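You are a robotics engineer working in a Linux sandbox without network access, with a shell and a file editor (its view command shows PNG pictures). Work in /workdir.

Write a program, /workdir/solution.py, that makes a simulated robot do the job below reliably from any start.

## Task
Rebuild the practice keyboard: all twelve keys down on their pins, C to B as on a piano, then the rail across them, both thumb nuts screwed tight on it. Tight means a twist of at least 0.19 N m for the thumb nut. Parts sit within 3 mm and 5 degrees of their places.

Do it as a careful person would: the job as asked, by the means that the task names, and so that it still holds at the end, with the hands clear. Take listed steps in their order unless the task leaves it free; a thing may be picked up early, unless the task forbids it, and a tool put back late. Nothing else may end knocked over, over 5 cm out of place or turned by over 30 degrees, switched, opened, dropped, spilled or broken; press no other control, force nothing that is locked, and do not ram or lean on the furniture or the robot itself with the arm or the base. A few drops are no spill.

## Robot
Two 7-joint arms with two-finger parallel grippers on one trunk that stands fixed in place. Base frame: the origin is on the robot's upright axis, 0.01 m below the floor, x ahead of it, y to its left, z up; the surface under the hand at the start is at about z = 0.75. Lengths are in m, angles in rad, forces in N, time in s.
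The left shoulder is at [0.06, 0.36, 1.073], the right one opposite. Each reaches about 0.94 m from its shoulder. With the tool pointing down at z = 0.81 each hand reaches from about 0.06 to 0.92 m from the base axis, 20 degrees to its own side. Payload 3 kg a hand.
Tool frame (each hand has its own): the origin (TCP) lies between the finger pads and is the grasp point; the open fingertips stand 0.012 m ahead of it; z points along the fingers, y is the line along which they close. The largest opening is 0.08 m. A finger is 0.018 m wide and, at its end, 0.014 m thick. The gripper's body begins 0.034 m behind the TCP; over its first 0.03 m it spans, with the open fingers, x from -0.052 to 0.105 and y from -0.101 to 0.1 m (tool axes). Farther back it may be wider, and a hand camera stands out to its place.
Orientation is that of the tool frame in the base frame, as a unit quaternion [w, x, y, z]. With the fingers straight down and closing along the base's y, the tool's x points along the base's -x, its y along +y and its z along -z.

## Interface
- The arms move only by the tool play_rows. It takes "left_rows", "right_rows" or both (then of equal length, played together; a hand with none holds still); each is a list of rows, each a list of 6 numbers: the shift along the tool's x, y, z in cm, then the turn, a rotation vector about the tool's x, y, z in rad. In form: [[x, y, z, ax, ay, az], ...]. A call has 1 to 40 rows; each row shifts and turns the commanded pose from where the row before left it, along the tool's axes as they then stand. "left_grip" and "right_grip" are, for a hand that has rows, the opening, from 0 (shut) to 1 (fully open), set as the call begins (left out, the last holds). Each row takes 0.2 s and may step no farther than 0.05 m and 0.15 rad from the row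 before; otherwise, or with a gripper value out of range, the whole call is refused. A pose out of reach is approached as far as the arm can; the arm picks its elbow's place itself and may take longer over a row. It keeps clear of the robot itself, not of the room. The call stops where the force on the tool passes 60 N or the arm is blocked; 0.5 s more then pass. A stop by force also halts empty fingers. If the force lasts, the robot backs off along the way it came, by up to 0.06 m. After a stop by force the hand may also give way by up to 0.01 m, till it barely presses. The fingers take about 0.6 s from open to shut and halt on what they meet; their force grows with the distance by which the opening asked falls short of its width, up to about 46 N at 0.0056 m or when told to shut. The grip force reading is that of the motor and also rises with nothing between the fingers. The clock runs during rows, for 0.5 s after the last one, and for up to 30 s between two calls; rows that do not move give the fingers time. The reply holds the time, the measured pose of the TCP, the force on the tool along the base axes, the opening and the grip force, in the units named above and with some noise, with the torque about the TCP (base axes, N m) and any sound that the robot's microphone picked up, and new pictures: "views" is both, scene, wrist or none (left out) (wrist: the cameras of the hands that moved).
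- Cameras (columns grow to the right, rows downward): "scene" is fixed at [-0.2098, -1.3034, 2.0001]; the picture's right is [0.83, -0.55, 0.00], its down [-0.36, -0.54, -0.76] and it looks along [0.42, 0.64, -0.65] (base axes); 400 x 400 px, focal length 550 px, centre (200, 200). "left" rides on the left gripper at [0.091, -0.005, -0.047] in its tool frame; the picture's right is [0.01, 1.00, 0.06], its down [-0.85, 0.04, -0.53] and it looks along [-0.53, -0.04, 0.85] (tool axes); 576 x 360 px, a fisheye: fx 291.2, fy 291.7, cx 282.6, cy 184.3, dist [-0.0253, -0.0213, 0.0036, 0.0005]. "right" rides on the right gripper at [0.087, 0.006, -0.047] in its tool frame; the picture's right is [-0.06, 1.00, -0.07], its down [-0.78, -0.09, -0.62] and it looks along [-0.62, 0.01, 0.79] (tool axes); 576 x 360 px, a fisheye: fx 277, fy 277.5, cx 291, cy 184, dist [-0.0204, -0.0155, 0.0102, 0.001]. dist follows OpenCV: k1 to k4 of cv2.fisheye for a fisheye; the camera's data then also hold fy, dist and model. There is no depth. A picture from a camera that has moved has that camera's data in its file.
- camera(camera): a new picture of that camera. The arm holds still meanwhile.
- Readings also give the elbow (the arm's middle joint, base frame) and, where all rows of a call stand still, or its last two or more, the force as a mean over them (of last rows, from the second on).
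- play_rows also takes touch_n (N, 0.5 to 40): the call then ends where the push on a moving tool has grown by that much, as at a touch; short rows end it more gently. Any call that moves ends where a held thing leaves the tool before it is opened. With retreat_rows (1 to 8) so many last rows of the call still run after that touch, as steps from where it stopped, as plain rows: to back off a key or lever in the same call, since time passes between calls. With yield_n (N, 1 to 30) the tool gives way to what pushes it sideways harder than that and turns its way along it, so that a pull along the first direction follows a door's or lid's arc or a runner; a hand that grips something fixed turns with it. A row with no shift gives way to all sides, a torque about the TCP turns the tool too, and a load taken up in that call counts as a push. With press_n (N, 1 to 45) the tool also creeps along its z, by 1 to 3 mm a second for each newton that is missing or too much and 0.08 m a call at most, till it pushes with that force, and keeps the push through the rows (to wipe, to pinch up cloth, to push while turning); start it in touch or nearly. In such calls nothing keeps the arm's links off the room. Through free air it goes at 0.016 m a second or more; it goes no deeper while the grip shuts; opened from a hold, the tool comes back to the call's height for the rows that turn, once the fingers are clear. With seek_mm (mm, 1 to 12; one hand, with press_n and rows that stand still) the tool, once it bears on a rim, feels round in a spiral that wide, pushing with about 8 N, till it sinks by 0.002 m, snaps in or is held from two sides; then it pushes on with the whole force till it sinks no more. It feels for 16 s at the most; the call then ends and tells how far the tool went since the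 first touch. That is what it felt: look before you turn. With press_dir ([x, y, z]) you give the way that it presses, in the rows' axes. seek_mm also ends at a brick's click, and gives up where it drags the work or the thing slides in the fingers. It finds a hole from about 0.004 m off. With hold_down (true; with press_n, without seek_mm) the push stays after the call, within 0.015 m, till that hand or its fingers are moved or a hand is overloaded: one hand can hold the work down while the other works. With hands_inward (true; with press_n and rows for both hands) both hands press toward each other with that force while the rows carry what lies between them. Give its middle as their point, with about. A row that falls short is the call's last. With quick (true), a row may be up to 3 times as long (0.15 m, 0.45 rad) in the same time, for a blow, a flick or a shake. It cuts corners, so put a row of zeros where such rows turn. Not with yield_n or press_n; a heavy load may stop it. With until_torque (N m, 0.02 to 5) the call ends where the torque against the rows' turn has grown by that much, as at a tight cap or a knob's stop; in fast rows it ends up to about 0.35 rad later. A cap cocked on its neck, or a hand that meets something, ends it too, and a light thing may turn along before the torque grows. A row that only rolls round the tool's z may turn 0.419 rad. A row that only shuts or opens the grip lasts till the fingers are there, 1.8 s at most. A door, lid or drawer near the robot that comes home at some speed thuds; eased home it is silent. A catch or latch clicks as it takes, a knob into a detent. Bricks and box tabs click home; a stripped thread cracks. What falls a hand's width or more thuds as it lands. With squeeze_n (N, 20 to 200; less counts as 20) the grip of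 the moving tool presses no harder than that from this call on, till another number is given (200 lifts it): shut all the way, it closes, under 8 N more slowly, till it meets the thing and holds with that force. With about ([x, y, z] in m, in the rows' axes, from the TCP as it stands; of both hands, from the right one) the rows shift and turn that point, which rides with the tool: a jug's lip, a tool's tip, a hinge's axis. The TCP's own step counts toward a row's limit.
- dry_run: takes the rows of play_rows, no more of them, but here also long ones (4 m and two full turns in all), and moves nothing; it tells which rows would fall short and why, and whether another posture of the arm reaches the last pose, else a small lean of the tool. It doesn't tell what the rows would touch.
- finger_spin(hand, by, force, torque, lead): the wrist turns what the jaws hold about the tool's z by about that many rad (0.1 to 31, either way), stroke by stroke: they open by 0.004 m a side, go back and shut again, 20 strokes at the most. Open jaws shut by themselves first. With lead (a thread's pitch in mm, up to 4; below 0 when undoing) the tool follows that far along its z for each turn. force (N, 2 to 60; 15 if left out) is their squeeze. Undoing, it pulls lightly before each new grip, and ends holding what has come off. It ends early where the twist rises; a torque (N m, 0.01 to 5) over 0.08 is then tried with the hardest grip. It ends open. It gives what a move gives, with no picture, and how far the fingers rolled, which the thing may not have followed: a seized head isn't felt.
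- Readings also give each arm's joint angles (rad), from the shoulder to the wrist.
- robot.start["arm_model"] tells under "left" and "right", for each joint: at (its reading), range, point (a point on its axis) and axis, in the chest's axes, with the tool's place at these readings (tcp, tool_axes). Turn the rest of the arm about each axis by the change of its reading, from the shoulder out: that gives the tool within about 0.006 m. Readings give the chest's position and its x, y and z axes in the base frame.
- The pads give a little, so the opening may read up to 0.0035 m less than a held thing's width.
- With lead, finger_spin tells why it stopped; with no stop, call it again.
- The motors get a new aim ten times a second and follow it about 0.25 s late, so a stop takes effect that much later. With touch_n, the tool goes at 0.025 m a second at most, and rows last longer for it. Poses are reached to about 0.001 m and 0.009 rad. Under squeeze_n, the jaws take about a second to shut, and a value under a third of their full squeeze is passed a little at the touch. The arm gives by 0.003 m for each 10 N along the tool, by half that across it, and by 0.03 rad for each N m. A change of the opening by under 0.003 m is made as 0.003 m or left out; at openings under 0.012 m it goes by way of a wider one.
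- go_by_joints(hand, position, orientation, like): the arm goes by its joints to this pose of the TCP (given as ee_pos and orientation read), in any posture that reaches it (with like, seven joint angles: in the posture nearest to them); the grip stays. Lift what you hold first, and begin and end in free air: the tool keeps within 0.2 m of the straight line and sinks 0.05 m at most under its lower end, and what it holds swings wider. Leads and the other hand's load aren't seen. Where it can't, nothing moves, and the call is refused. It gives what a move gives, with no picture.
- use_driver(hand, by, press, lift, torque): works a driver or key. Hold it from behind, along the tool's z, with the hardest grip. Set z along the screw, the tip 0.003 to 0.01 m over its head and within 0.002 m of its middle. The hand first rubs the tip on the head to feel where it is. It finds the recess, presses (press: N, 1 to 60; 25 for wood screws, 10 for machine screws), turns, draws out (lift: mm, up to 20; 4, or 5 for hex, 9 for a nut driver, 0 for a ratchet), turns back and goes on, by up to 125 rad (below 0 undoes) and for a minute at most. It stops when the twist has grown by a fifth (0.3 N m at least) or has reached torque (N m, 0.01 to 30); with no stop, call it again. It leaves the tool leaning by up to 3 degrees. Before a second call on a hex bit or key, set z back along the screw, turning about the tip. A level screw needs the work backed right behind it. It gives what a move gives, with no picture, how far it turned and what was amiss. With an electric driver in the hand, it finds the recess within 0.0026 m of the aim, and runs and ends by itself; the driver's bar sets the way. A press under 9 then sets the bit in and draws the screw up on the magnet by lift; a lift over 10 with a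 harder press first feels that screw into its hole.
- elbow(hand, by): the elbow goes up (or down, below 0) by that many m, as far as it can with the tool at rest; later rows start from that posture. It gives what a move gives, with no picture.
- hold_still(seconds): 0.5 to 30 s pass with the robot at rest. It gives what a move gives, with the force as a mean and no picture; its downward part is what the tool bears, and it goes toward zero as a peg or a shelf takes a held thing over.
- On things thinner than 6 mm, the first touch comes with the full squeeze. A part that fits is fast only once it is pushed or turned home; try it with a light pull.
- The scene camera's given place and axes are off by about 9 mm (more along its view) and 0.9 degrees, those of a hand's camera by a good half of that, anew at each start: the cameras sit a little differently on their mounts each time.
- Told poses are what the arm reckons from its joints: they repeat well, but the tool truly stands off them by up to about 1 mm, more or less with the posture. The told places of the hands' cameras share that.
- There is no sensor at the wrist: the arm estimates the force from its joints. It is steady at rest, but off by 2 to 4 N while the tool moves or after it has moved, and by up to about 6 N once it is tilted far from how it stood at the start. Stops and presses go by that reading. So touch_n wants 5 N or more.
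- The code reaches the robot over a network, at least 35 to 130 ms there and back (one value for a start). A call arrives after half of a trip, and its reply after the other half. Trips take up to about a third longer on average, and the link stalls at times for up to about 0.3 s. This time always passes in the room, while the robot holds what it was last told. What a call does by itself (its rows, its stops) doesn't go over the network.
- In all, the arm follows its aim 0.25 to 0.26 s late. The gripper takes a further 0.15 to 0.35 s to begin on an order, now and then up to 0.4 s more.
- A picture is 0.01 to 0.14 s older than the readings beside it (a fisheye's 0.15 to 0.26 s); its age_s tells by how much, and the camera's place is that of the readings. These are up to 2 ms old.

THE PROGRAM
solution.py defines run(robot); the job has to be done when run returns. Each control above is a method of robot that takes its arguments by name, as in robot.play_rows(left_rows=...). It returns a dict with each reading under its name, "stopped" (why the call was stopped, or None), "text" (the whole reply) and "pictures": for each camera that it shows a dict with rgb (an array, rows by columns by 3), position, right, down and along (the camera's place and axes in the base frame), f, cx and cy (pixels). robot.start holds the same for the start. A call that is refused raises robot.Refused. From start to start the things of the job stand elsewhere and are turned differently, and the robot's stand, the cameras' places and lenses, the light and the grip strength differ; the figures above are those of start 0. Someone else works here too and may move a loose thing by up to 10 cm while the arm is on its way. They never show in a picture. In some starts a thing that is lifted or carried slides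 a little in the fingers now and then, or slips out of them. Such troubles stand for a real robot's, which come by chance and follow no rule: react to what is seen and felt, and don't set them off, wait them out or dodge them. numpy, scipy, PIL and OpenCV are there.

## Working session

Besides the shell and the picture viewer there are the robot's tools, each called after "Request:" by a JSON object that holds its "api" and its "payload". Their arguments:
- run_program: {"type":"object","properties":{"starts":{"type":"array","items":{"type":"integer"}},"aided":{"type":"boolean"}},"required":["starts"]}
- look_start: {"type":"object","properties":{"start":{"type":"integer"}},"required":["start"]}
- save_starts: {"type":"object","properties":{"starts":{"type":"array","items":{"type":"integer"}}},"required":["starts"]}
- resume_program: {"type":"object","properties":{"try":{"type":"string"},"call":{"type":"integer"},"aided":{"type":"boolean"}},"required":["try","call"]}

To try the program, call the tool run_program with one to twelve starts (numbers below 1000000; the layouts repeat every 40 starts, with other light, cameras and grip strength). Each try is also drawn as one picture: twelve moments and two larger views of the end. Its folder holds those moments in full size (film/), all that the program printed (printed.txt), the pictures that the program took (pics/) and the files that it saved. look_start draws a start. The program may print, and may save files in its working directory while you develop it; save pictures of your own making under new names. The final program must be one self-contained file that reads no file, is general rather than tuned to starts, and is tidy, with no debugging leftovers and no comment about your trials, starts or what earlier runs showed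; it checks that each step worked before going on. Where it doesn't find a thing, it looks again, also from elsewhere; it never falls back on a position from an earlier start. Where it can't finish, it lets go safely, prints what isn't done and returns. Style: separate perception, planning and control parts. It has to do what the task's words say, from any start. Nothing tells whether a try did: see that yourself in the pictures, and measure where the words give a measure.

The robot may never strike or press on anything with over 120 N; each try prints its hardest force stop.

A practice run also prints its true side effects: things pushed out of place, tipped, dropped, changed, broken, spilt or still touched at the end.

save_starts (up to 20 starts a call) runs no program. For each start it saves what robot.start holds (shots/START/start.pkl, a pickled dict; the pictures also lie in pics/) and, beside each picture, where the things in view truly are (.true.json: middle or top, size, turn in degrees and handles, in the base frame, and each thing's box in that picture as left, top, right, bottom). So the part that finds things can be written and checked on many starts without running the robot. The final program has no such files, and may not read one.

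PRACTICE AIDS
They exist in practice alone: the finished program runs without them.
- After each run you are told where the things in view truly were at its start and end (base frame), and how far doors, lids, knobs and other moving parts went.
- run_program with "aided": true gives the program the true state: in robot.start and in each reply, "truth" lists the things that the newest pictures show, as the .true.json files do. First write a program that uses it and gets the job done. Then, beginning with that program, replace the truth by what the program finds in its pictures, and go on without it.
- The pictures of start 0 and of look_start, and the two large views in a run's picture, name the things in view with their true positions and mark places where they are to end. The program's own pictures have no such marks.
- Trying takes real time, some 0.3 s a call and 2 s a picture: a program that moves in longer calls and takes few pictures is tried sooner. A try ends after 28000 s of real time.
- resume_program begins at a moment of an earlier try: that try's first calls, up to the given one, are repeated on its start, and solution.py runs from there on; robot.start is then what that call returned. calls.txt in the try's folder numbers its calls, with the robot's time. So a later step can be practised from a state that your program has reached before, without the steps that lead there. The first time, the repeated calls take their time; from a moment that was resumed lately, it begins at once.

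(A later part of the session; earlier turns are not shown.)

```bash
cd /workdir; ls runs/004_start0 runs/004_start0/pics | head -100; cut -c1-600 runs/004_start0/printed.txt | head -90; cat runs/004_start0/calls.txt | cut -c1-200 | head -30
```

```text
runs/004_start0:
calls.txt
film
film.png
pics
pics.pkl
printed.txt
solution.py

runs/004_start0/pics:
000_left.json
000_left.png
000_right.json
000_right.png
000_scene.json
000_scene.png
002_left.json
002_left.png
004_right.json
004_right.png
007_right.json
007_right.png
009_right.json
009_right.png
011_right.json
011_right.png
013_right.json
013_right.png
016_right.json
016_right.png
018_right.json
018_right.png
020_right.json
020_right.png
023_right.json
023_right.png
025_right.json
025_right.png
027_right.json
027_right.png
031_right.json
031_right.png
033_right.json
033_right.png
036_right.json
036_right.png
038_right.json
038_right.png
041_right.json
041_right.png
043_right.json
043_right.png
046_left.json
046_left.png
048_left.json
048_left.png
050_left.json
050_left.png
053_left.json
053_left.png
055_left.json
055_left.png
057_left.json
057_left.png
[{'name': 'practice keyboard frame', 'centre': [0.493, -0.098, 0.788], 'size': [0.218, 0.289, 0.077], 'yaw': -109.0, 'tilt': 0, 'foot_top_z': [0.75, 0.826]}, {'name': 'white c key', 'centre': [0.522, -0.446, 0.758], 'size': [0.022, 0.262, 0.016], 'yaw': 66.0, 'tilt': 0, 'foot_top_z': [0.75, 0.766]}, {'name': 'black key', 'centre': [0.496, -0.256, 0.763], 'size': [0.012, 0.216, 0.027], 'yaw': -110.0, 'tilt': 0, 'foot_top_z': [0.75, 0.777]}, {'name': 'white d key', 'centre': [0.676, 0.318, 0.758], 'size': [0.022, 0.262, 0.016], 'yaw': 77.0, 'tilt': 0, 'foot_top_z': [0.75, 0.766]}, {'name': 'blac
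go left [0.5  0.35 1.05] err mm [-0.3  0.   0.3] rot [ 0.     -0.0014  0.    ] None t 2.3 F [0.8, 1.8, 1.1] q [0.094, 0.044, -0.077, 2.03, 0.012, 1.616, 0.014]
taken
go right [ 0.45 -0.36  1.05] err mm [0.3 0.  0.4] rot [-0.0006 -0.0033 -0.0019] None t 4.1 F [-0.1, 1.4, -0.3] q [-0.014, -0.068, 0.014, 2.169, 0.0, 1.637, 0.002]
go right [ 0.493 -0.098  1.   ] err mm [-1.2 -1.6 -0.5] rot [ 0.0001 -0.0008 -0.0009] None t 7.0 F [-0.6, 1.0, -0.5] q [0.201, 0.215, 0.208, 1.974, 0.353, 1.428, 0.611]
go right [ 0.4646 -0.0882  0.91  ] err mm [-0.5  0.9 -0.1] rot [-0.0006  0.0032  0.0018] None t 9.1 F [-0.2, 1.2, 0.2] q [0.232, 0.3, 0.227, 2.112, 0.375, 1.206, 0.574]
go right [ 0.5403 -0.1143  0.87  ] err mm [0.8 0.1 0.1] rot [0.0003 0.005  0.0038] None t 10.5 F [-1.0, 1.3, -0.1] q [0.195, 0.525, 0.173, 1.868, 0.304, 1.251, 0.529]
go right [ 0.6065 -0.1371  0.85  ] err mm [-0.9 -0.9 -0.3] rot [ 0.0022 -0.0037  0.0007] None t 11.8 F [0.4, 1.6, 0.0] q [0.168, 0.698, 0.14, 1.621, 0.257, 1.332, 0.501]
go right [ 0.4174 -0.072   0.85  ] err mm [1.  1.2 0.7] rot [ 0.      0.     -0.0059] None t 14.3 F [-0.7, 0.2, 0.8] q [0.543, 0.173, 0.129, 2.532, -0.052, 0.44, 1.054]
go right [ 0.493 -0.098  0.85 ] err mm [-1.4  1.5 -0.7] rot [-0.0039  0.0007  0.0043] None t 16.3 F [-0.5, -0.1, 0.6] q [0.457, 0.271, 0.086, 2.379, -0.052, 0.496, 0.915]
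go right [ 0.5876 -0.1306  0.85  ] err mm [ 0.  -1.  -0.3] rot [ 0.0043  0.0013 -0.0039] None t 17.8 F [-1.1, 0.3, 0.6] q [0.356, 0.417, 0.052, 2.131, -0.03, 0.595, 0.763]
go right [ 0.493 -0.098  0.86 ] err mm [-0.5  0.1 -0.4] rot [-0.0049 -0.0035  0.0086] None t 20.9 F [-0.4, -0.4, 0.4] q [0.171, 0.262, 0.358, 2.377, -0.19, 0.525, -0.564]
go right [ 0.4604 -0.1926  0.85  ] err mm [-0.1  0.5  0.2] rot [ 0.0045 -0.0045 -0.0044] None t 22.3 F [-0.4, 1.0, -0.3] q [-0.361, 0.148, 0.785, 2.688, 0.714, 0.18, -1.518]
go right [ 0.5583 -0.2157  0.82  ] err mm [-63.1  15.5  18.7] rot [ 0.0041  0.0098 -0.0024] stopped in row 3 (right hand): the force on the tool passed its limit at 151 N (the readings are from after the stop); the commanded pose is now the measured one t 23.6 F [-0.4, 0.5, -1.5] q [-0.305, 0.248, 0.648, 2.597, 0.522, 0.194, -1.424]
clock: 23.6
left_ee_pos: [0.5003, 0.3499, 1.0504]
left_orientation: [-0.27, 0.0, 0.963, 0.0]
left_wrist_force: [-1.7, 0.0, 1.6]
left_wrist_torque: [0.03, -0.3, -0.01]
left_opening: 0.0801
left_gripper_force: 0.0
left_joint angles: [0.094, 0.044, -0.077, 2.028, 0.012, 1.616, 0.014]
left_elbow: [0.156, 0.3569, 1.385]
right_ee_pos: [0.4952, -0.2002, 0.8387]
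right_orientation: [0.119, -0.572, 0.806, 0.091]
right_wrist_force: [-0.4, 0.5, -1.5]
right_wrist_torque: [0.04, 0.02, -0.04]
right_opening: 0.0801
right_gripper_force: 0.0
right_joint angles: [-0.305, 0.248, 0.648, 2.597, 0.522, 0.194, -1.424]
right_elbow: [0.2098, -0.355, 1.3629]
right joints allow a turn about the tool's z of: [3.665, -3.491]
chest position: [0.0004, 0.0, 1.073]
chest axes: [[1.0, 0.0, -0.0003], [0.0, 1.0, 0.0], [0.0003, 0.0, 1.0]]
stops so far: 1, the hardest at 151 N
stopped in row 3 (right hand): the force on the tool passed its limit at 151 N (the readings are from after the stop); the commanded pose is now the measured one
dict_keys(['stopped', 'text', 'clock', 'left_ee_pos', 'left_orientation', 'left_wrist_force', 'left_wrist_torque', 'left_opening', 'left_gripper_force', 'left_joint angles', 'left_elbow', 'right_ee_pos', 'right_orientation', 'right_wrist_force', 'right_wrist_torque', 'right_opening', 'right_gripper_force', 'right_joint angles', 'right_elbow', "right joints allow a turn about the tool's z of", 'chest position', 'chest axes', 'stops so far', 'stopped in row 3 (right hand)', 'truth', 'pictures'])
go right [ 0.5  -0.3   0.95] err mm [-0.3 -0.2  0.3] rot [-0.004 -0.002 -0.01 ] None t 26.3 F [-0.7, 0.8, 0.4] q [-0.264, -0.131, 0.405, 2.559, 0.073, 0.703, 0.091]
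go right [ 0.5  -0.3   0.85] err mm [0.2 0.1 0.2] rot [-0.002   0.003   0.0069] None t 28.1 F [-0.3, 1.9, -0.1] q [-0.241, 0.417, 0.361, 2.126, -0.075, 1.225, 0.178]
go right [ 0.55 -0.42  0.85] err mm [0.3 0.1 0.3] rot [ 0.0012 -0.0052  0.0038] None t 29.7 F [-0.8, 1.7, 1.2] q [-0.33, 0.518, 0.246, 1.93, -0.171, 1.309, 0.016]
go right [ 0.5  -0.32  0.8 ] err mm [ 0.7  0.  -1.1] rot [ 0.     0.004 -0.006] None t 32.2 F [-0.7, 0.2, 0.8] q [-0.215, 0.304, 0.255, 2.564, -0.262, 0.297, 0.286]
go right [ 0.585 -0.61   0.8  ] err mm [0.9 1.1 1.8] rot [ 0.    -0.002  0.   ] None t 35.3 F [-0.4, 0.4, 0.7] q [-0.654, 0.548, 0.202, 2.086, -0.211, 0.524, -0.298]
go right [ 0.585 -0.61   0.8  ] err mm [-0.8 -1.5 -0.5] rot [ 0.0037 -0.0014  0.0051] None t 37.9 F [-0.2, 1.7, 0.4] q [-0.466, 0.808, 0.106, 1.552, -0.29, 1.365, -0.232]
go right [ 0.555 -0.61   0.79 ] err mm [ 0.7  1.2 -0.2] rot [0.     0.0013 0.    ] None t 41.0 F [-0.6, -0.1, 0.0] q [-0.965, 0.578, 0.412, 2.374, -0.173, -0.094, -0.475]
go left [0.57 0.17 0.87] err mm [0.6 0.6 0.8] rot [ 0.0019 -0.0014 -0.0005] None t 43.9 F [-1.1, 0.8, 0.7] q [0.251, 0.555, 0.058, 1.782, 0.131, 1.333, 0.244]
go left [0.77  0.138 0.82 ] err mm [-52.3   8.   12.6] rot [-0.0044 -0.0014 -0.0008] None t 46.6 F [0.9, 1.1, 0.7] q [0.251, 1.333, 0.058, 0.487, 0.096, 1.852, 0.279]
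go left [0.77  0.138 0.8  ] err mm [ 0.3  0.4 -0.6] rot [0.002 0.006 0.004] None t 48.3 F [0.5, 1.9, 0.3] q [0.318, 0.967, -0.021, 1.285, 0.023, 0.895, 0.295]
go left [0.72  0.138 0.79 ] err mm [ 0.1 -0.3  0.7] rot [-0.0012 -0.0046 -0.0043] None t 49.8 F [0.5, 1.4, -0.1] q [0.515, 0.775, -0.197, 1.866, -0.094, 0.133, 0.487]
go left [0.65 0.35 0.85] err mm [-0.2 -0.2  0.1] rot [ 0.0014  0.0014 -0.0036] None t 53.0 F [0.1, 0.5, -0.2] q [-0.438, 0.503, 0.459, 2.059, -0.356, 0.658, -1.316]
go left [0.676 0.35  0.79 ] err mm [-0.1  0.2 -0.6] rot [-0.0003 -0.0039  0.0029] None t 54.7 F [-0.1, 1.1, -2.2] q [-0.679, 0.838, 0.66, 1.848, -0.154, 0.74, -1.838]
1 2.3 s play_rows
2 2.5 s camera
3 4.1 s play_rows
4 4.2 s camera
5 7.0 s play_rows
6 7.1 s camera
7 9.1 s play_rows
8 9.2 s camera
9 10.5 s play_rows
10 10.6 s camera
11 11.8 s play_rows
12 11.9 s camera
13 14.3 s play_rows
14 14.5 s camera
15 16.3 s play_rows
16 16.4 s camera
17 17.8 s play_rows
18 17.9 s camera
19 20.9 s play_rows
20 21.1 s camera
21 22.3 s play_rows
22 22.4 s camera
23 23.6 s play_rows
24 23.7 s camera
25 26.3 s play_rows
26 28.1 s play_rows
27 28.2 s camera
28 29.7 s play_rows
29 29.8 s camera
30 32.2 s play_rows
```

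View /workdir/runs/004_start0/film.png

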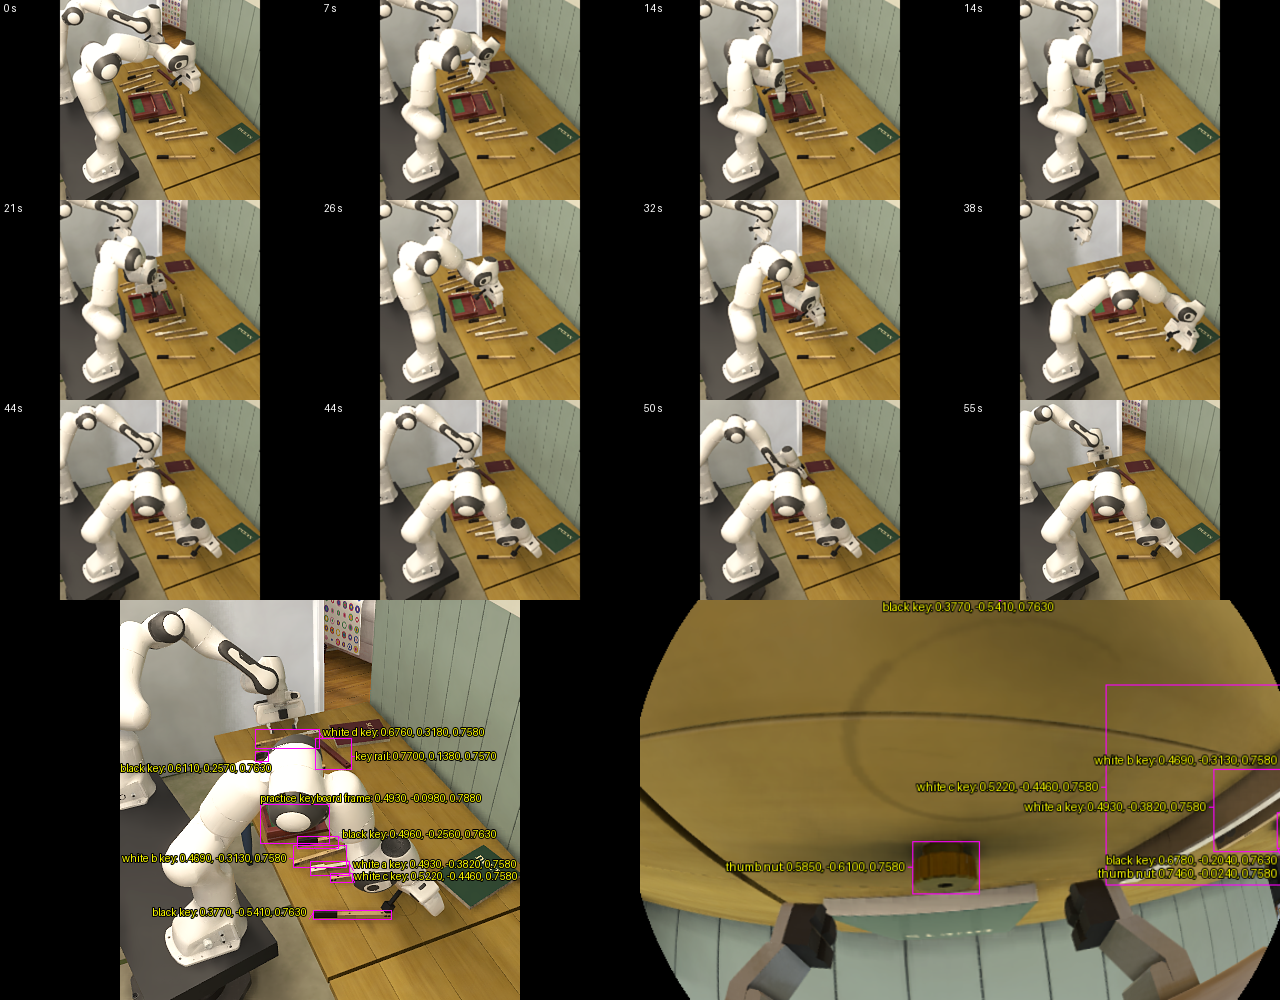

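```bash
cd /workdir; cat > dev/mont.py <<'E'
import sys,pickle,cv2,numpy as np
def mont(ims,cols=2,scale=1.5,out='/workdir/v/m.png',labels=None,rot=False):
    L=[]
    for i,im in enumerate(ims):
        im=np.ascontiguousarray(im[::-1,::-1] if rot else im)
        if im.ndim==2: im=np.dstack([im]*3)
        im=cv2.resize(np.clip(im,0,255).astype(np.uint8),None,fx=scale,fy=scale,interpolation=cv2.INTER_CUBIC if scale>=1 else cv2.INTER_AREA)
        if labels: cv2.putText(im,str(labels[i]),(4,16),0,0.55,(255,255,0),1,cv2.LINE_AA)
        L.append(im)
    h=max(i.shape[0] for i in L);w=max(i.shape[1] for i in L)
    M=np.zeros((h*((len(L)+cols-1)//cols),w*cols,3),np.uint8)
    for i,im in enumerate(L): M[i//cols*h:i//cols*h+im.shape[0],i%cols*w:i%cols*w+im.shape[1]]=im
    cv2.imwrite(out,M[...,::-1])
if __name__=='__main__':
    P=pickle.load(open(sys.argv[1],'rb'))
    idx=[int(a) for a in sys.argv[4:]]
    mont([P[i]['rgb'] for i in idx],int(sys.argv[2]),float(sys.argv[3]),labels=[f"{i} {P[i].get('tag','')}" for i in idx],rot=True)
E
python dev/mont.py runs/004_start0/pics.pkl 2 1.6 2 3 4 5
```

```text
(no output)
```

View /workdir/v/m.png

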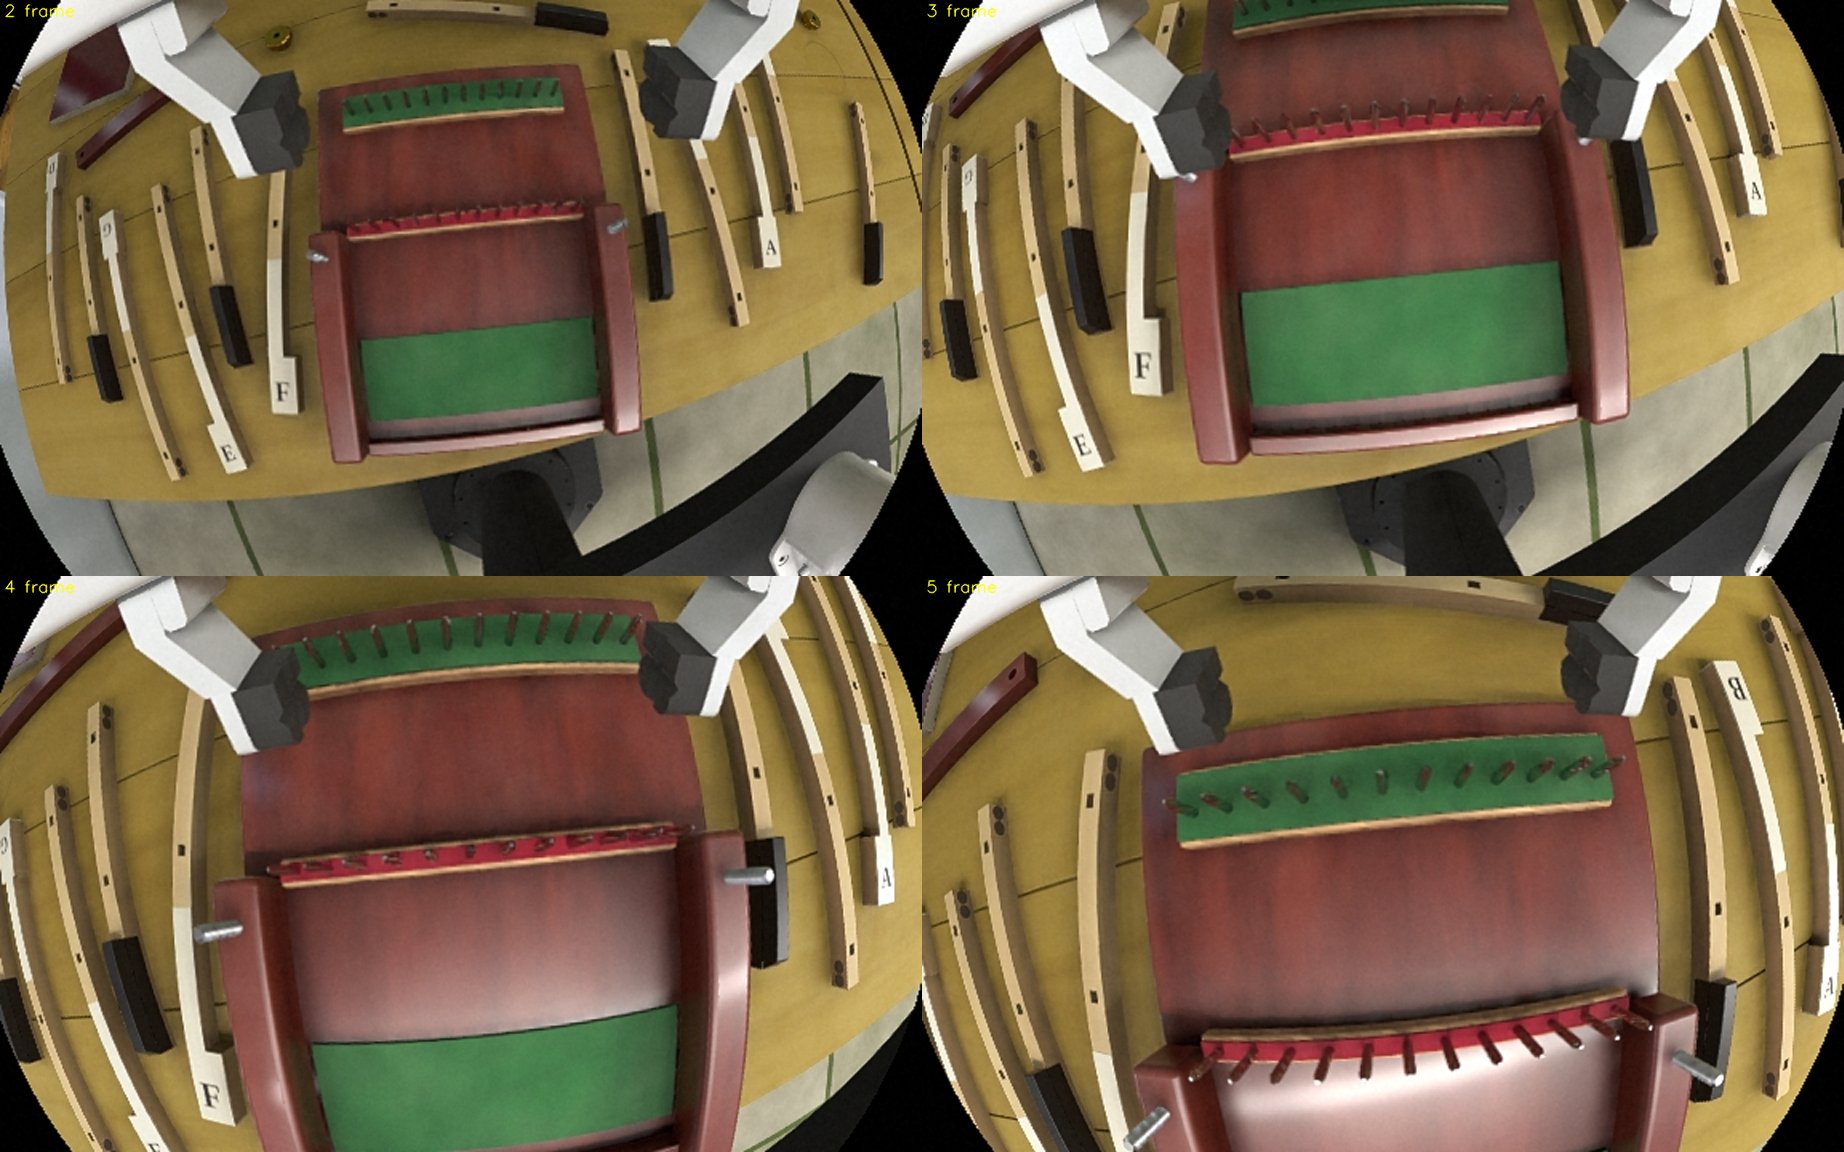

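```bash
cd /workdir; python dev/mont.py runs/004_start0/pics.pkl 2 1.6 6 7 8 9 10 11; cp v/m.png v/m1.png;  python dev/mont.py runs/004_start0/pics.pkl 2 1.6 12 14 15 16 19 20
```

```text
(no output)
```

View /workdir/v/m1.png

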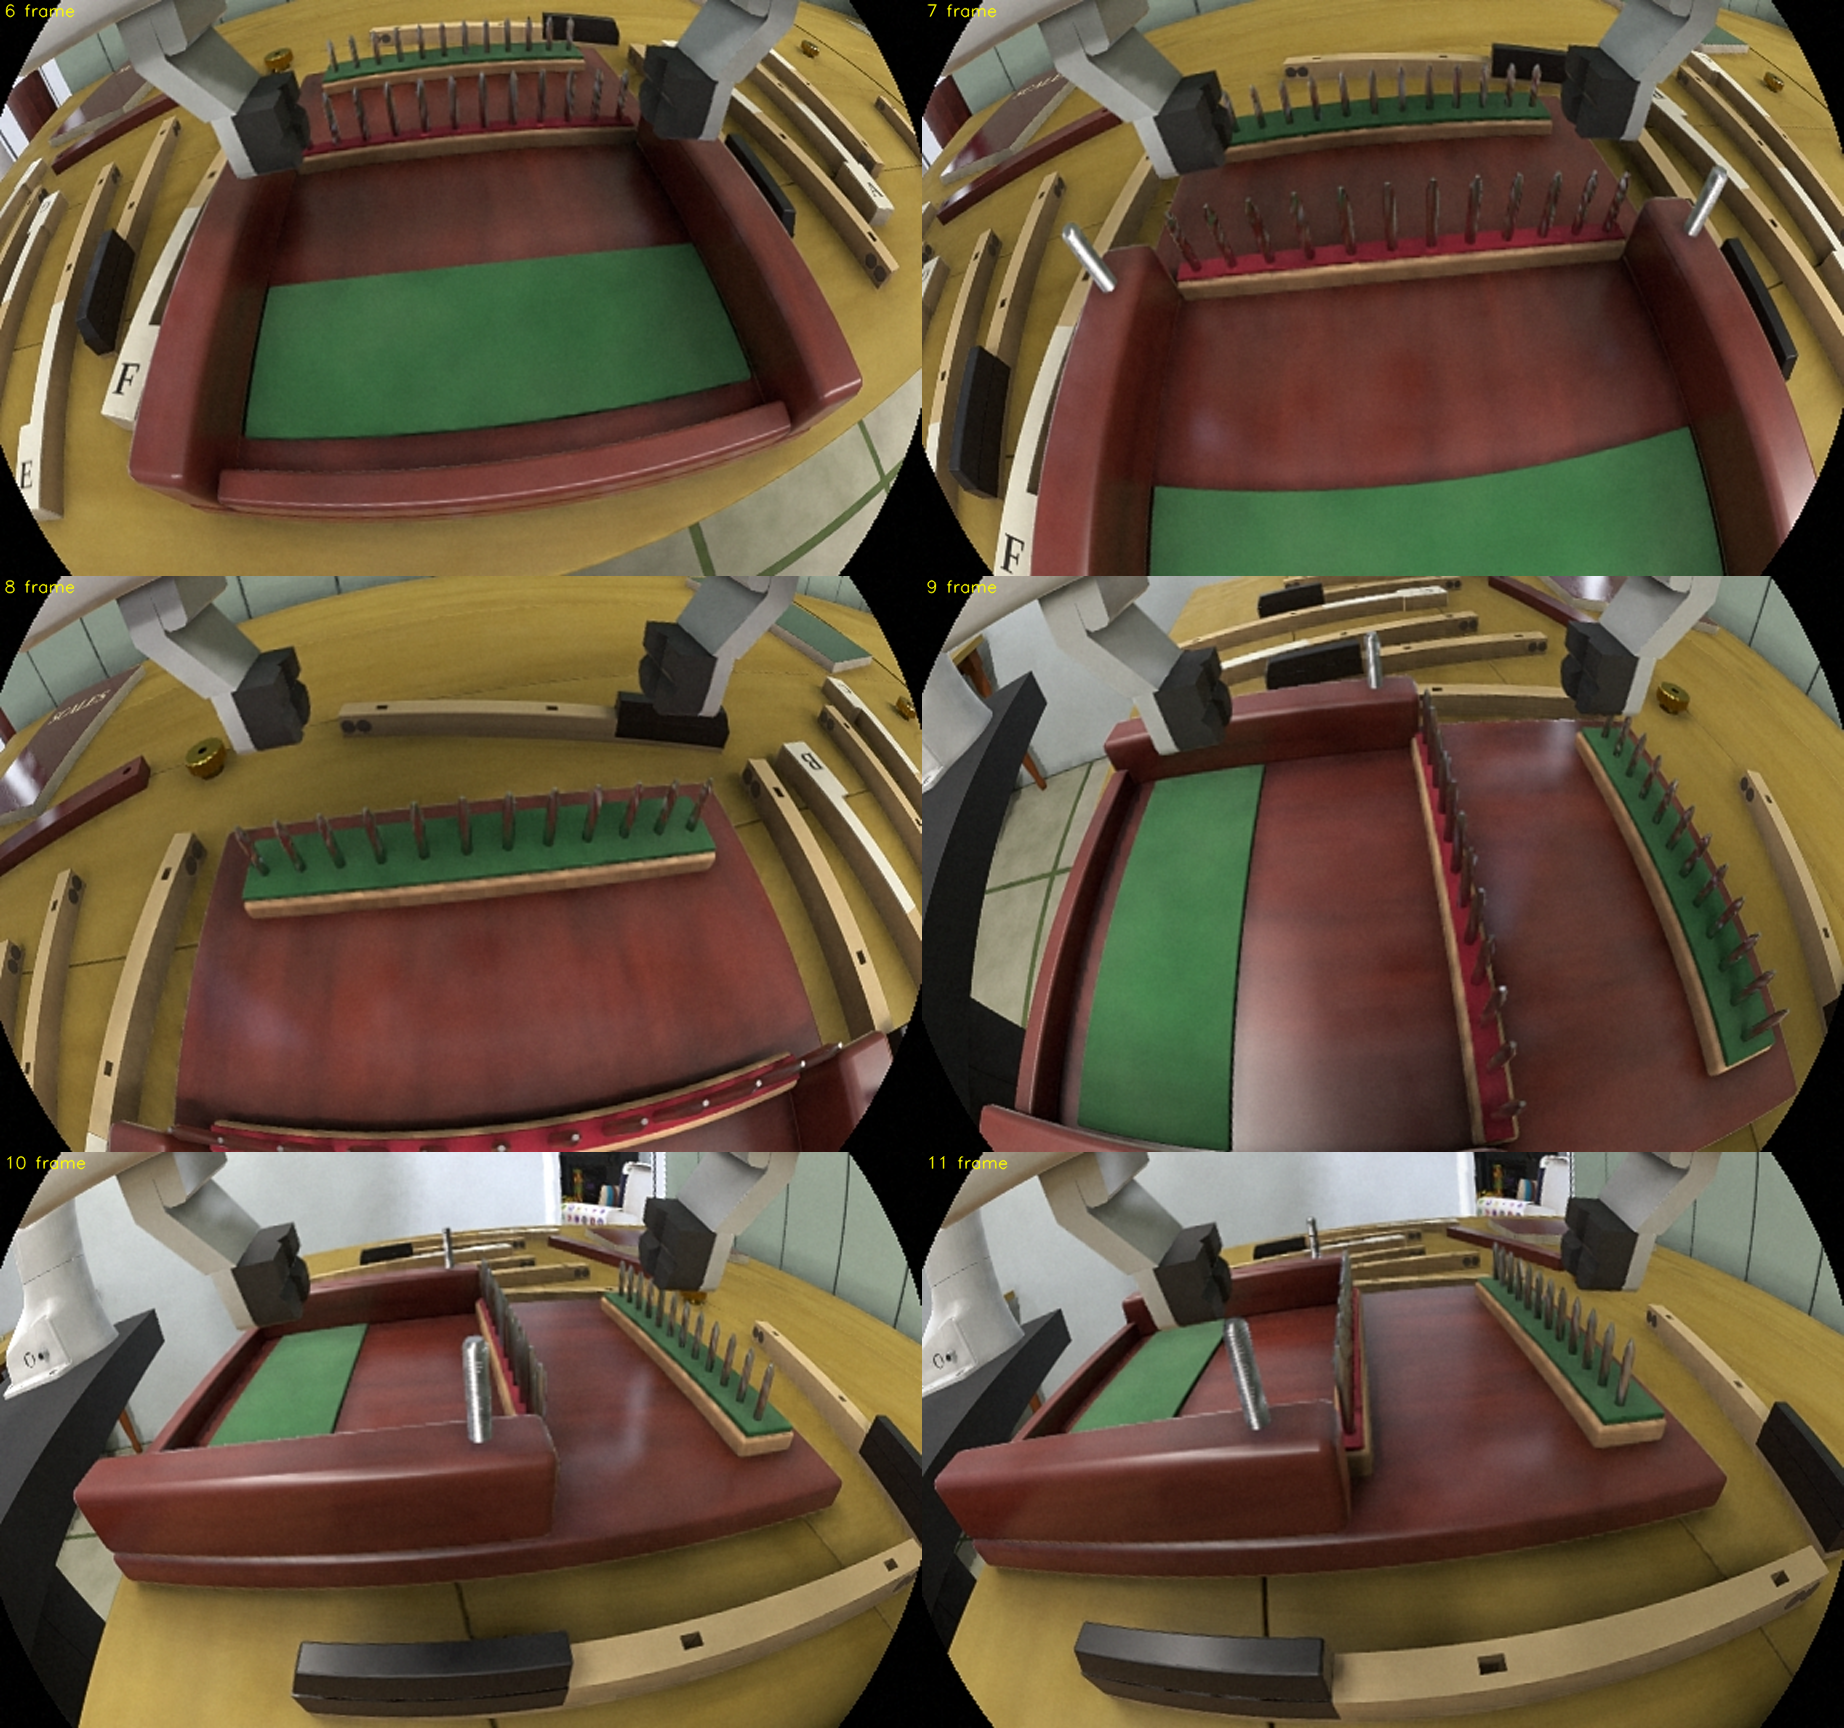

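View /workdir/v/m.png

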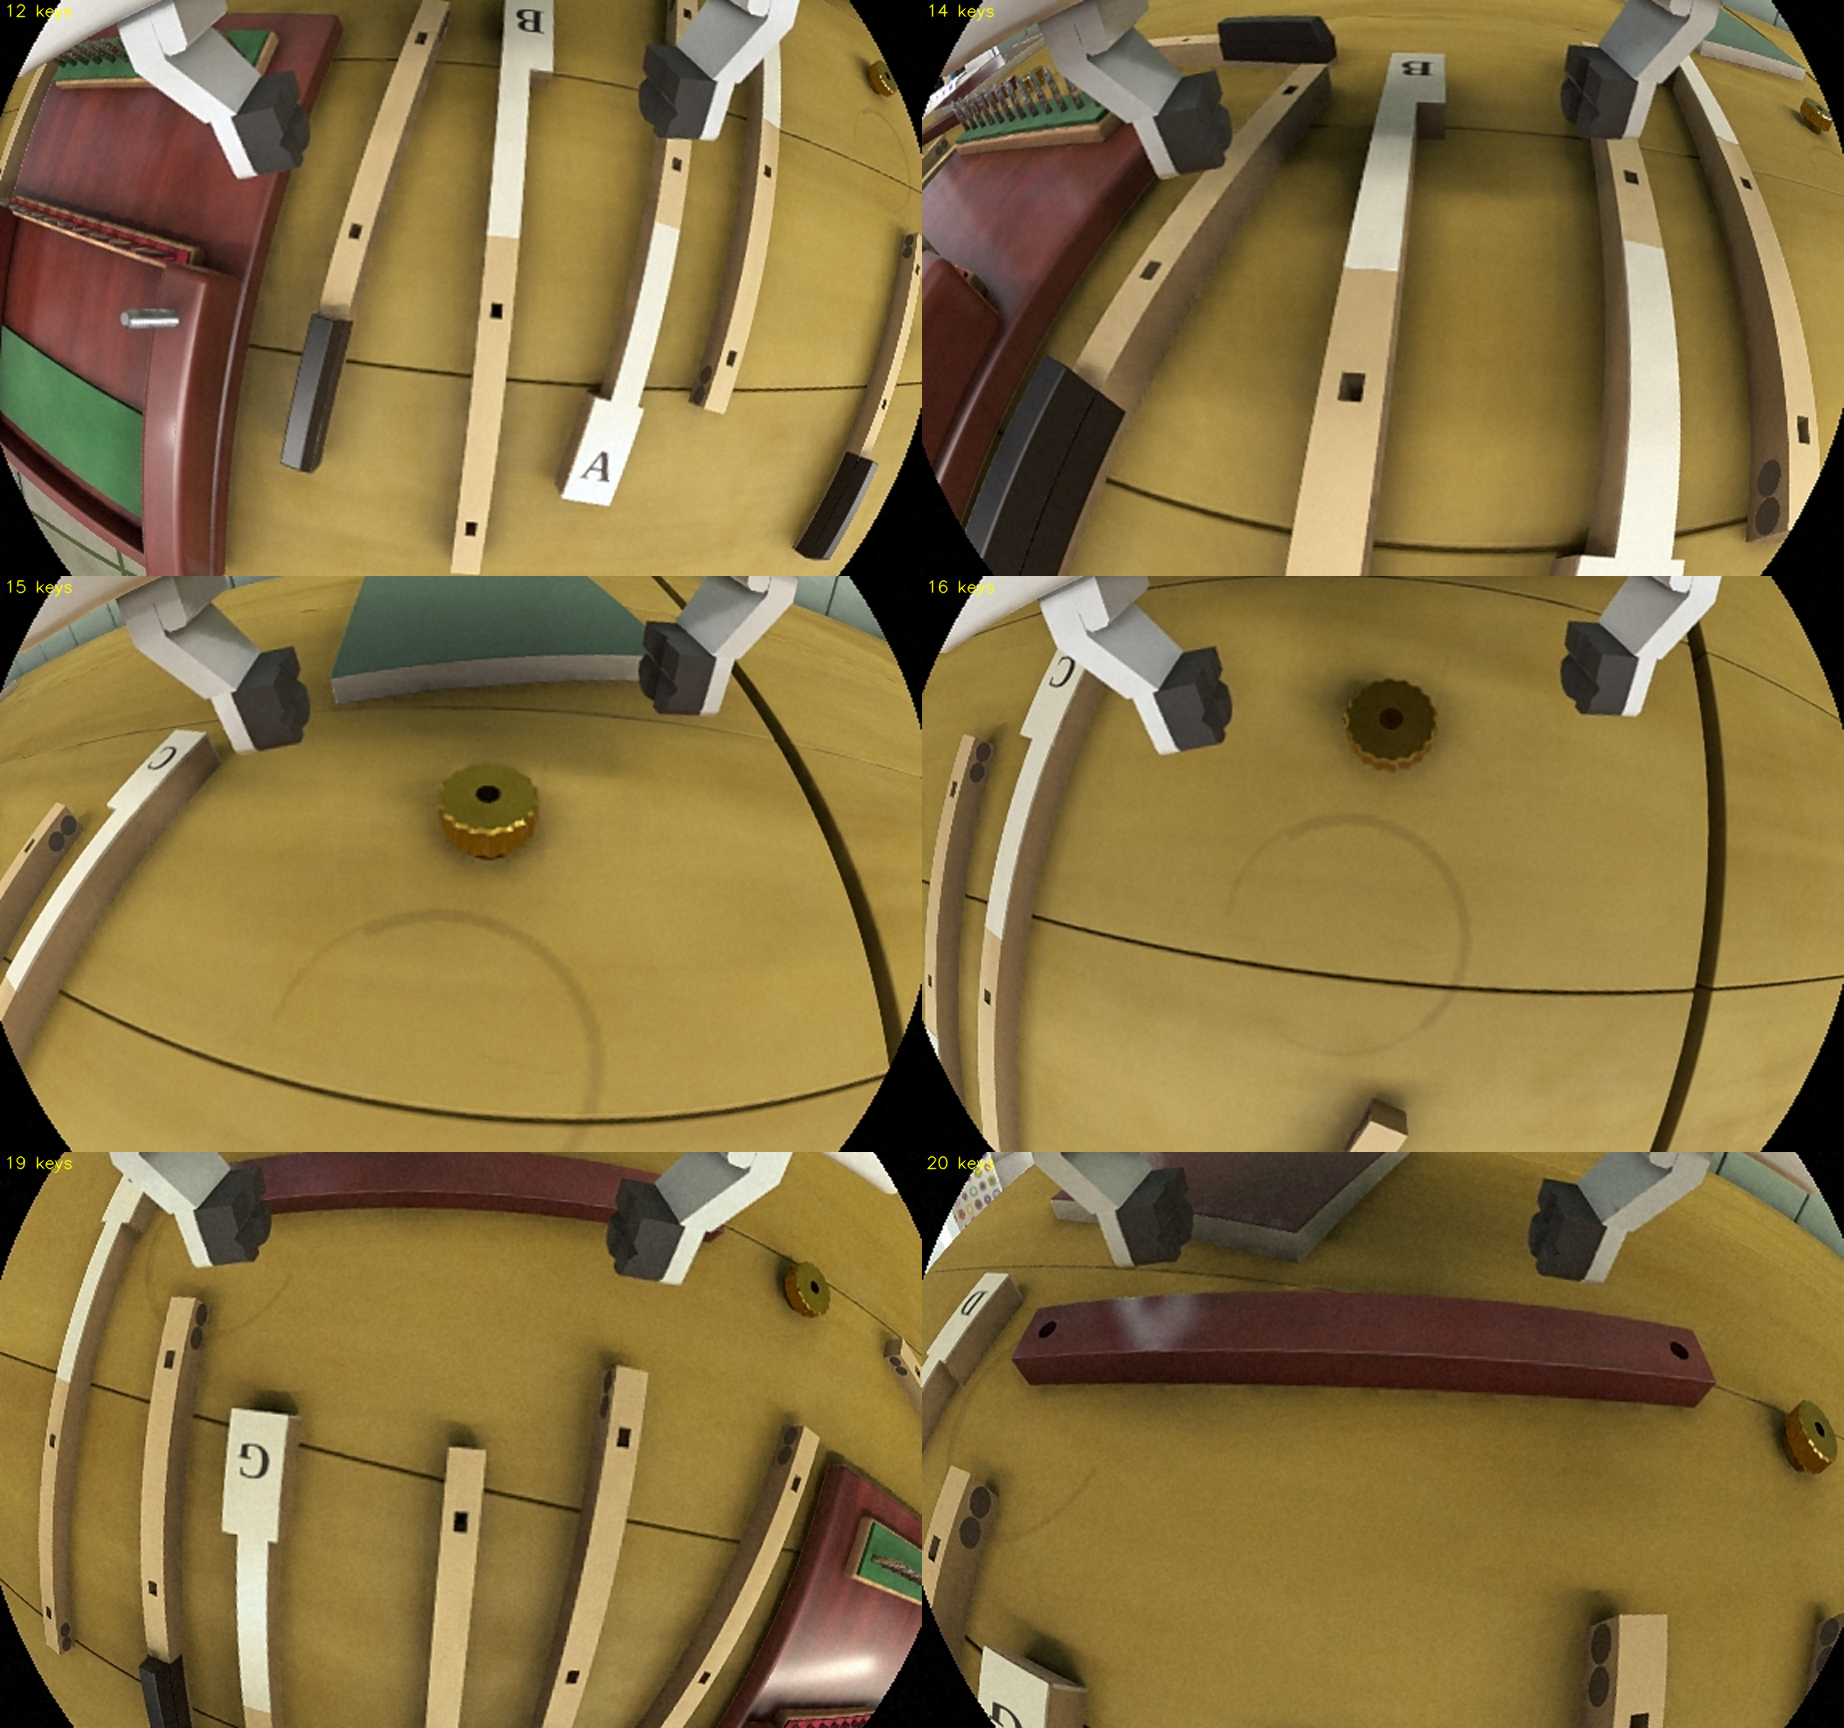

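```bash
cd /workdir; python - <<'E'
import json,numpy as np
SH={'L':np.array([.06,.36]),'R':np.array([.06,-.36])}
def R2(a): return np.array([[np.cos(a),-np.sin(a)],[np.sin(a),np.cos(a)]])
for s in range(40):
    T=json.load(open(f'shots/{s}/pics/000_scene.true.json'))['things']
    f=T[0]; c=np.array(f['centre'][:2]); R=R2(np.radians(f['yaw']))
    g=[c+R@[x,0.055] for x in(-.075,.075)]
    far=[]
    for t in T[1:]:
        p=np.array(t['centre'][:2])
        if 'key' in t['name'] and 'rail' not in t['name']: p=p+R2(np.radians(t['yaw']))@[0,0.045 if 'white' in t['name'] else 0.022]
        d=min(np.linalg.norm(p-SH[k]) for k in SH)
        if d>0.76: far.append((t['name'],p.round(2).tolist(),t['yaw'],round(float(d),3)))
    print(s,f['yaw'],'L',[round(float(np.linalg.norm(x-SH['L'])),2) for x in g],'R',[round(float(np.linalg.norm(x-SH['R'])),2) for x in g],far)
E
python - <<'E'
import sys; sys.path.insert(0,'/workdir/dev')
from mont import *
mont([pickle.load(open(f'/workdir/shots/{s}/start.pkl','rb'))['pictures']['scene']['rgb'] for s in (37,33,38,36,32,14)],3,1.5,labels=[37,33,38,36,32,14])
E
```

```text
0 -109.0 L [0.65, 0.71] R [0.6, 0.49] [('thumb nut', [0.75, -0.02], 19.0, 0.764)]
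1 -73.0 L [0.62, 0.73] R [0.74, 0.69] [('thumb nut', [0.8, 0.0], -90.0, 0.823)]
2 -89.0 L [0.64, 0.72] R [0.72, 0.65] [('key rail', [0.84, 0.24], -102.0, 0.789), ('thumb nut', [0.77, -0.1], 105.0, 0.761)]
3 -107.0 L [0.69, 0.73] R [0.74, 0.63] [('black key', [0.86, 0.1], -163.0, 0.842), ('thumb nut', [0.83, -0.05], -176.0, 0.826)]
4 -83.0 L [0.7, 0.78] R [0.81, 0.75] [('thumb nut', [0.87, -0.17], 75.0, 0.831), ('thumb nut', [0.89, -0.05], -33.0, 0.886)]
5 -74.0 L [0.69, 0.78] R [0.82, 0.78] []
6 -86.0 L [0.65, 0.74] R [0.68, 0.61] [('black key', [0.78, 0.04], 161.0, 0.792)]
7 -93.0 L [0.7, 0.8] R [0.62, 0.56] []
8 -109.0 L [0.74, 0.79] R [0.7, 0.6] [('white f key', [0.8, 0.13], 164.0, 0.777)]
9 -81.0 L [0.64, 0.72] R [0.82, 0.75] [('black key', [0.82, -0.34], 9.0, 0.763), ('thumb nut', [0.87, 0.14], 36.0, 0.84), ('thumb nut', [0.82, 0.04], -176.0, 0.827)]
10 -88.0 L [0.55, 0.62] R [0.75, 0.66] []
11 -114.0 L [0.8, 0.85] R [0.64, 0.55] [('white e key', [0.84, -0.19], 125.0, 0.794), ('key rail', [0.81, 0.02], -109.0, 0.822), ('thumb nut', [0.83, -0.49], -119.0, 0.777)]
12 -87.0 L [0.57, 0.67] R [0.64, 0.56] [('white g key', [0.84, 0.06], 31.0, 0.835)]
13 -90.0 L [0.65, 0.71] R [0.81, 0.72] [('black key', [0.87, 0.16], -22.0, 0.83)]
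14 -100.0 L [0.73, 0.81] R [0.66, 0.58] [('white f key', [0.74, -0.02], -116.0, 0.764), ('black key', [0.82, 0.22], 174.0, 0.776), ('key rail', [0.86, -0.19], 93.0, 0.819)]
15 -106.0 L [0.67, 0.74] R [0.6, 0.5] []
16 -91.0 L [0.57, 0.64] R [0.76, 0.66] []
17 -103.0 L [0.69, 0.75] R [0.67, 0.58] []
18 -82.0 L [0.58, 0.65] R [0.78, 0.7] [('black key', [0.74, -0.01], 129.0, 0.767), ('thumb nut', [0.85, -0.05], -148.0, 0.847)]
19 -94.0 L [0.59, 0.65] R [0.76, 0.66] [('key rail', [0.84, 0.29], -63.0, 0.788), ('thumb nut', [0.78, -0.06], 80.0, 0.784)]
20 -89.0 L [0.64, 0.71] R [0.74, 0.66] [('thumb nut', [0.79, 0.09], -31.0, 0.779), ('thumb nut', [0.83, -0.07], 92.0, 0.825)]
21 -101.0 L [0.57, 0.62] R [0.71, 0.6] []
22 -107.0 L [0.73, 0.8] R [0.62, 0.53] [('key rail', [0.79, 0.06], -105.0, 0.793)]
23 -80.0 L [0.66, 0.76] R [0.7, 0.66] [('thumb nut', [0.81, -0.03], 83.0, 0.817)]
24 -76.0 L [0.52, 0.61] R [0.77, 0.7] [('thumb nut', [0.78, 0.01], -171.0, 0.8)]
25 -94.0 L [0.62, 0.71] R [0.61, 0.53] [('key rail', [0.84, 0.15], 12.0, 0.804)]
26 -94.0 L [0.73, 0.8] R [0.75, 0.67] []
27 -99.0 L [0.7, 0.77] R [0.7, 0.62] [('thumb nut', [0.81, -0.12], 64.0, 0.784)]
28 -71.0 L [0.56, 0.67] R [0.71, 0.66] [('thumb nut', [0.77, 0.0], -138.0, 0.794)]
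29 -78.0 L [0.6, 0.7] R [0.73, 0.67] [('white c key', [0.83, 0.33], -10.0, 0.766), ('thumb nut', [0.82, -0.25], -13.0, 0.766), ('thumb nut', [0.82, 0.04], 60.0, 0.826)]
30 -94.0 L [0.58, 0.65] R [0.69, 0.59] []
31 -90.0 L [0.65, 0.74] R [0.67, 0.6] [('thumb nut', [0.81, -0.04], -11.0, 0.816)]
32 -84.0 L [0.66, 0.76] R [0.66, 0.6] [('thumb nut', [0.81, -0.13], -66.0, 0.785), ('thumb nut', [0.88, -0.25], 144.0, 0.824)]
33 -100.0 L [0.82, 0.89] R [0.72, 0.66] [('key rail', [0.88, 0.08], -86.0, 0.869), ('thumb nut', [0.82, -0.31], 56.0, 0.762)]
34 -89.0 L [0.58, 0.67] R [0.65, 0.56] []
35 -102.0 L [0.67, 0.74] R [0.68, 0.59] []
36 -82.0 L [0.63, 0.74] R [0.65, 0.6] [('thumb nut', [0.88, -0.18], 35.0, 0.841)]
37 90.0 L [0.64, 0.55] R [0.53, 0.62] [('key rail', [0.82, 0.14], -113.0, 0.79), ('thumb nut', [0.8, -0.08], 152.0, 0.789)]
38 -88.0 L [0.53, 0.64] R [0.57, 0.49] []
39 -96.0 L [0.71, 0.8] R [0.64, 0.58] []
```

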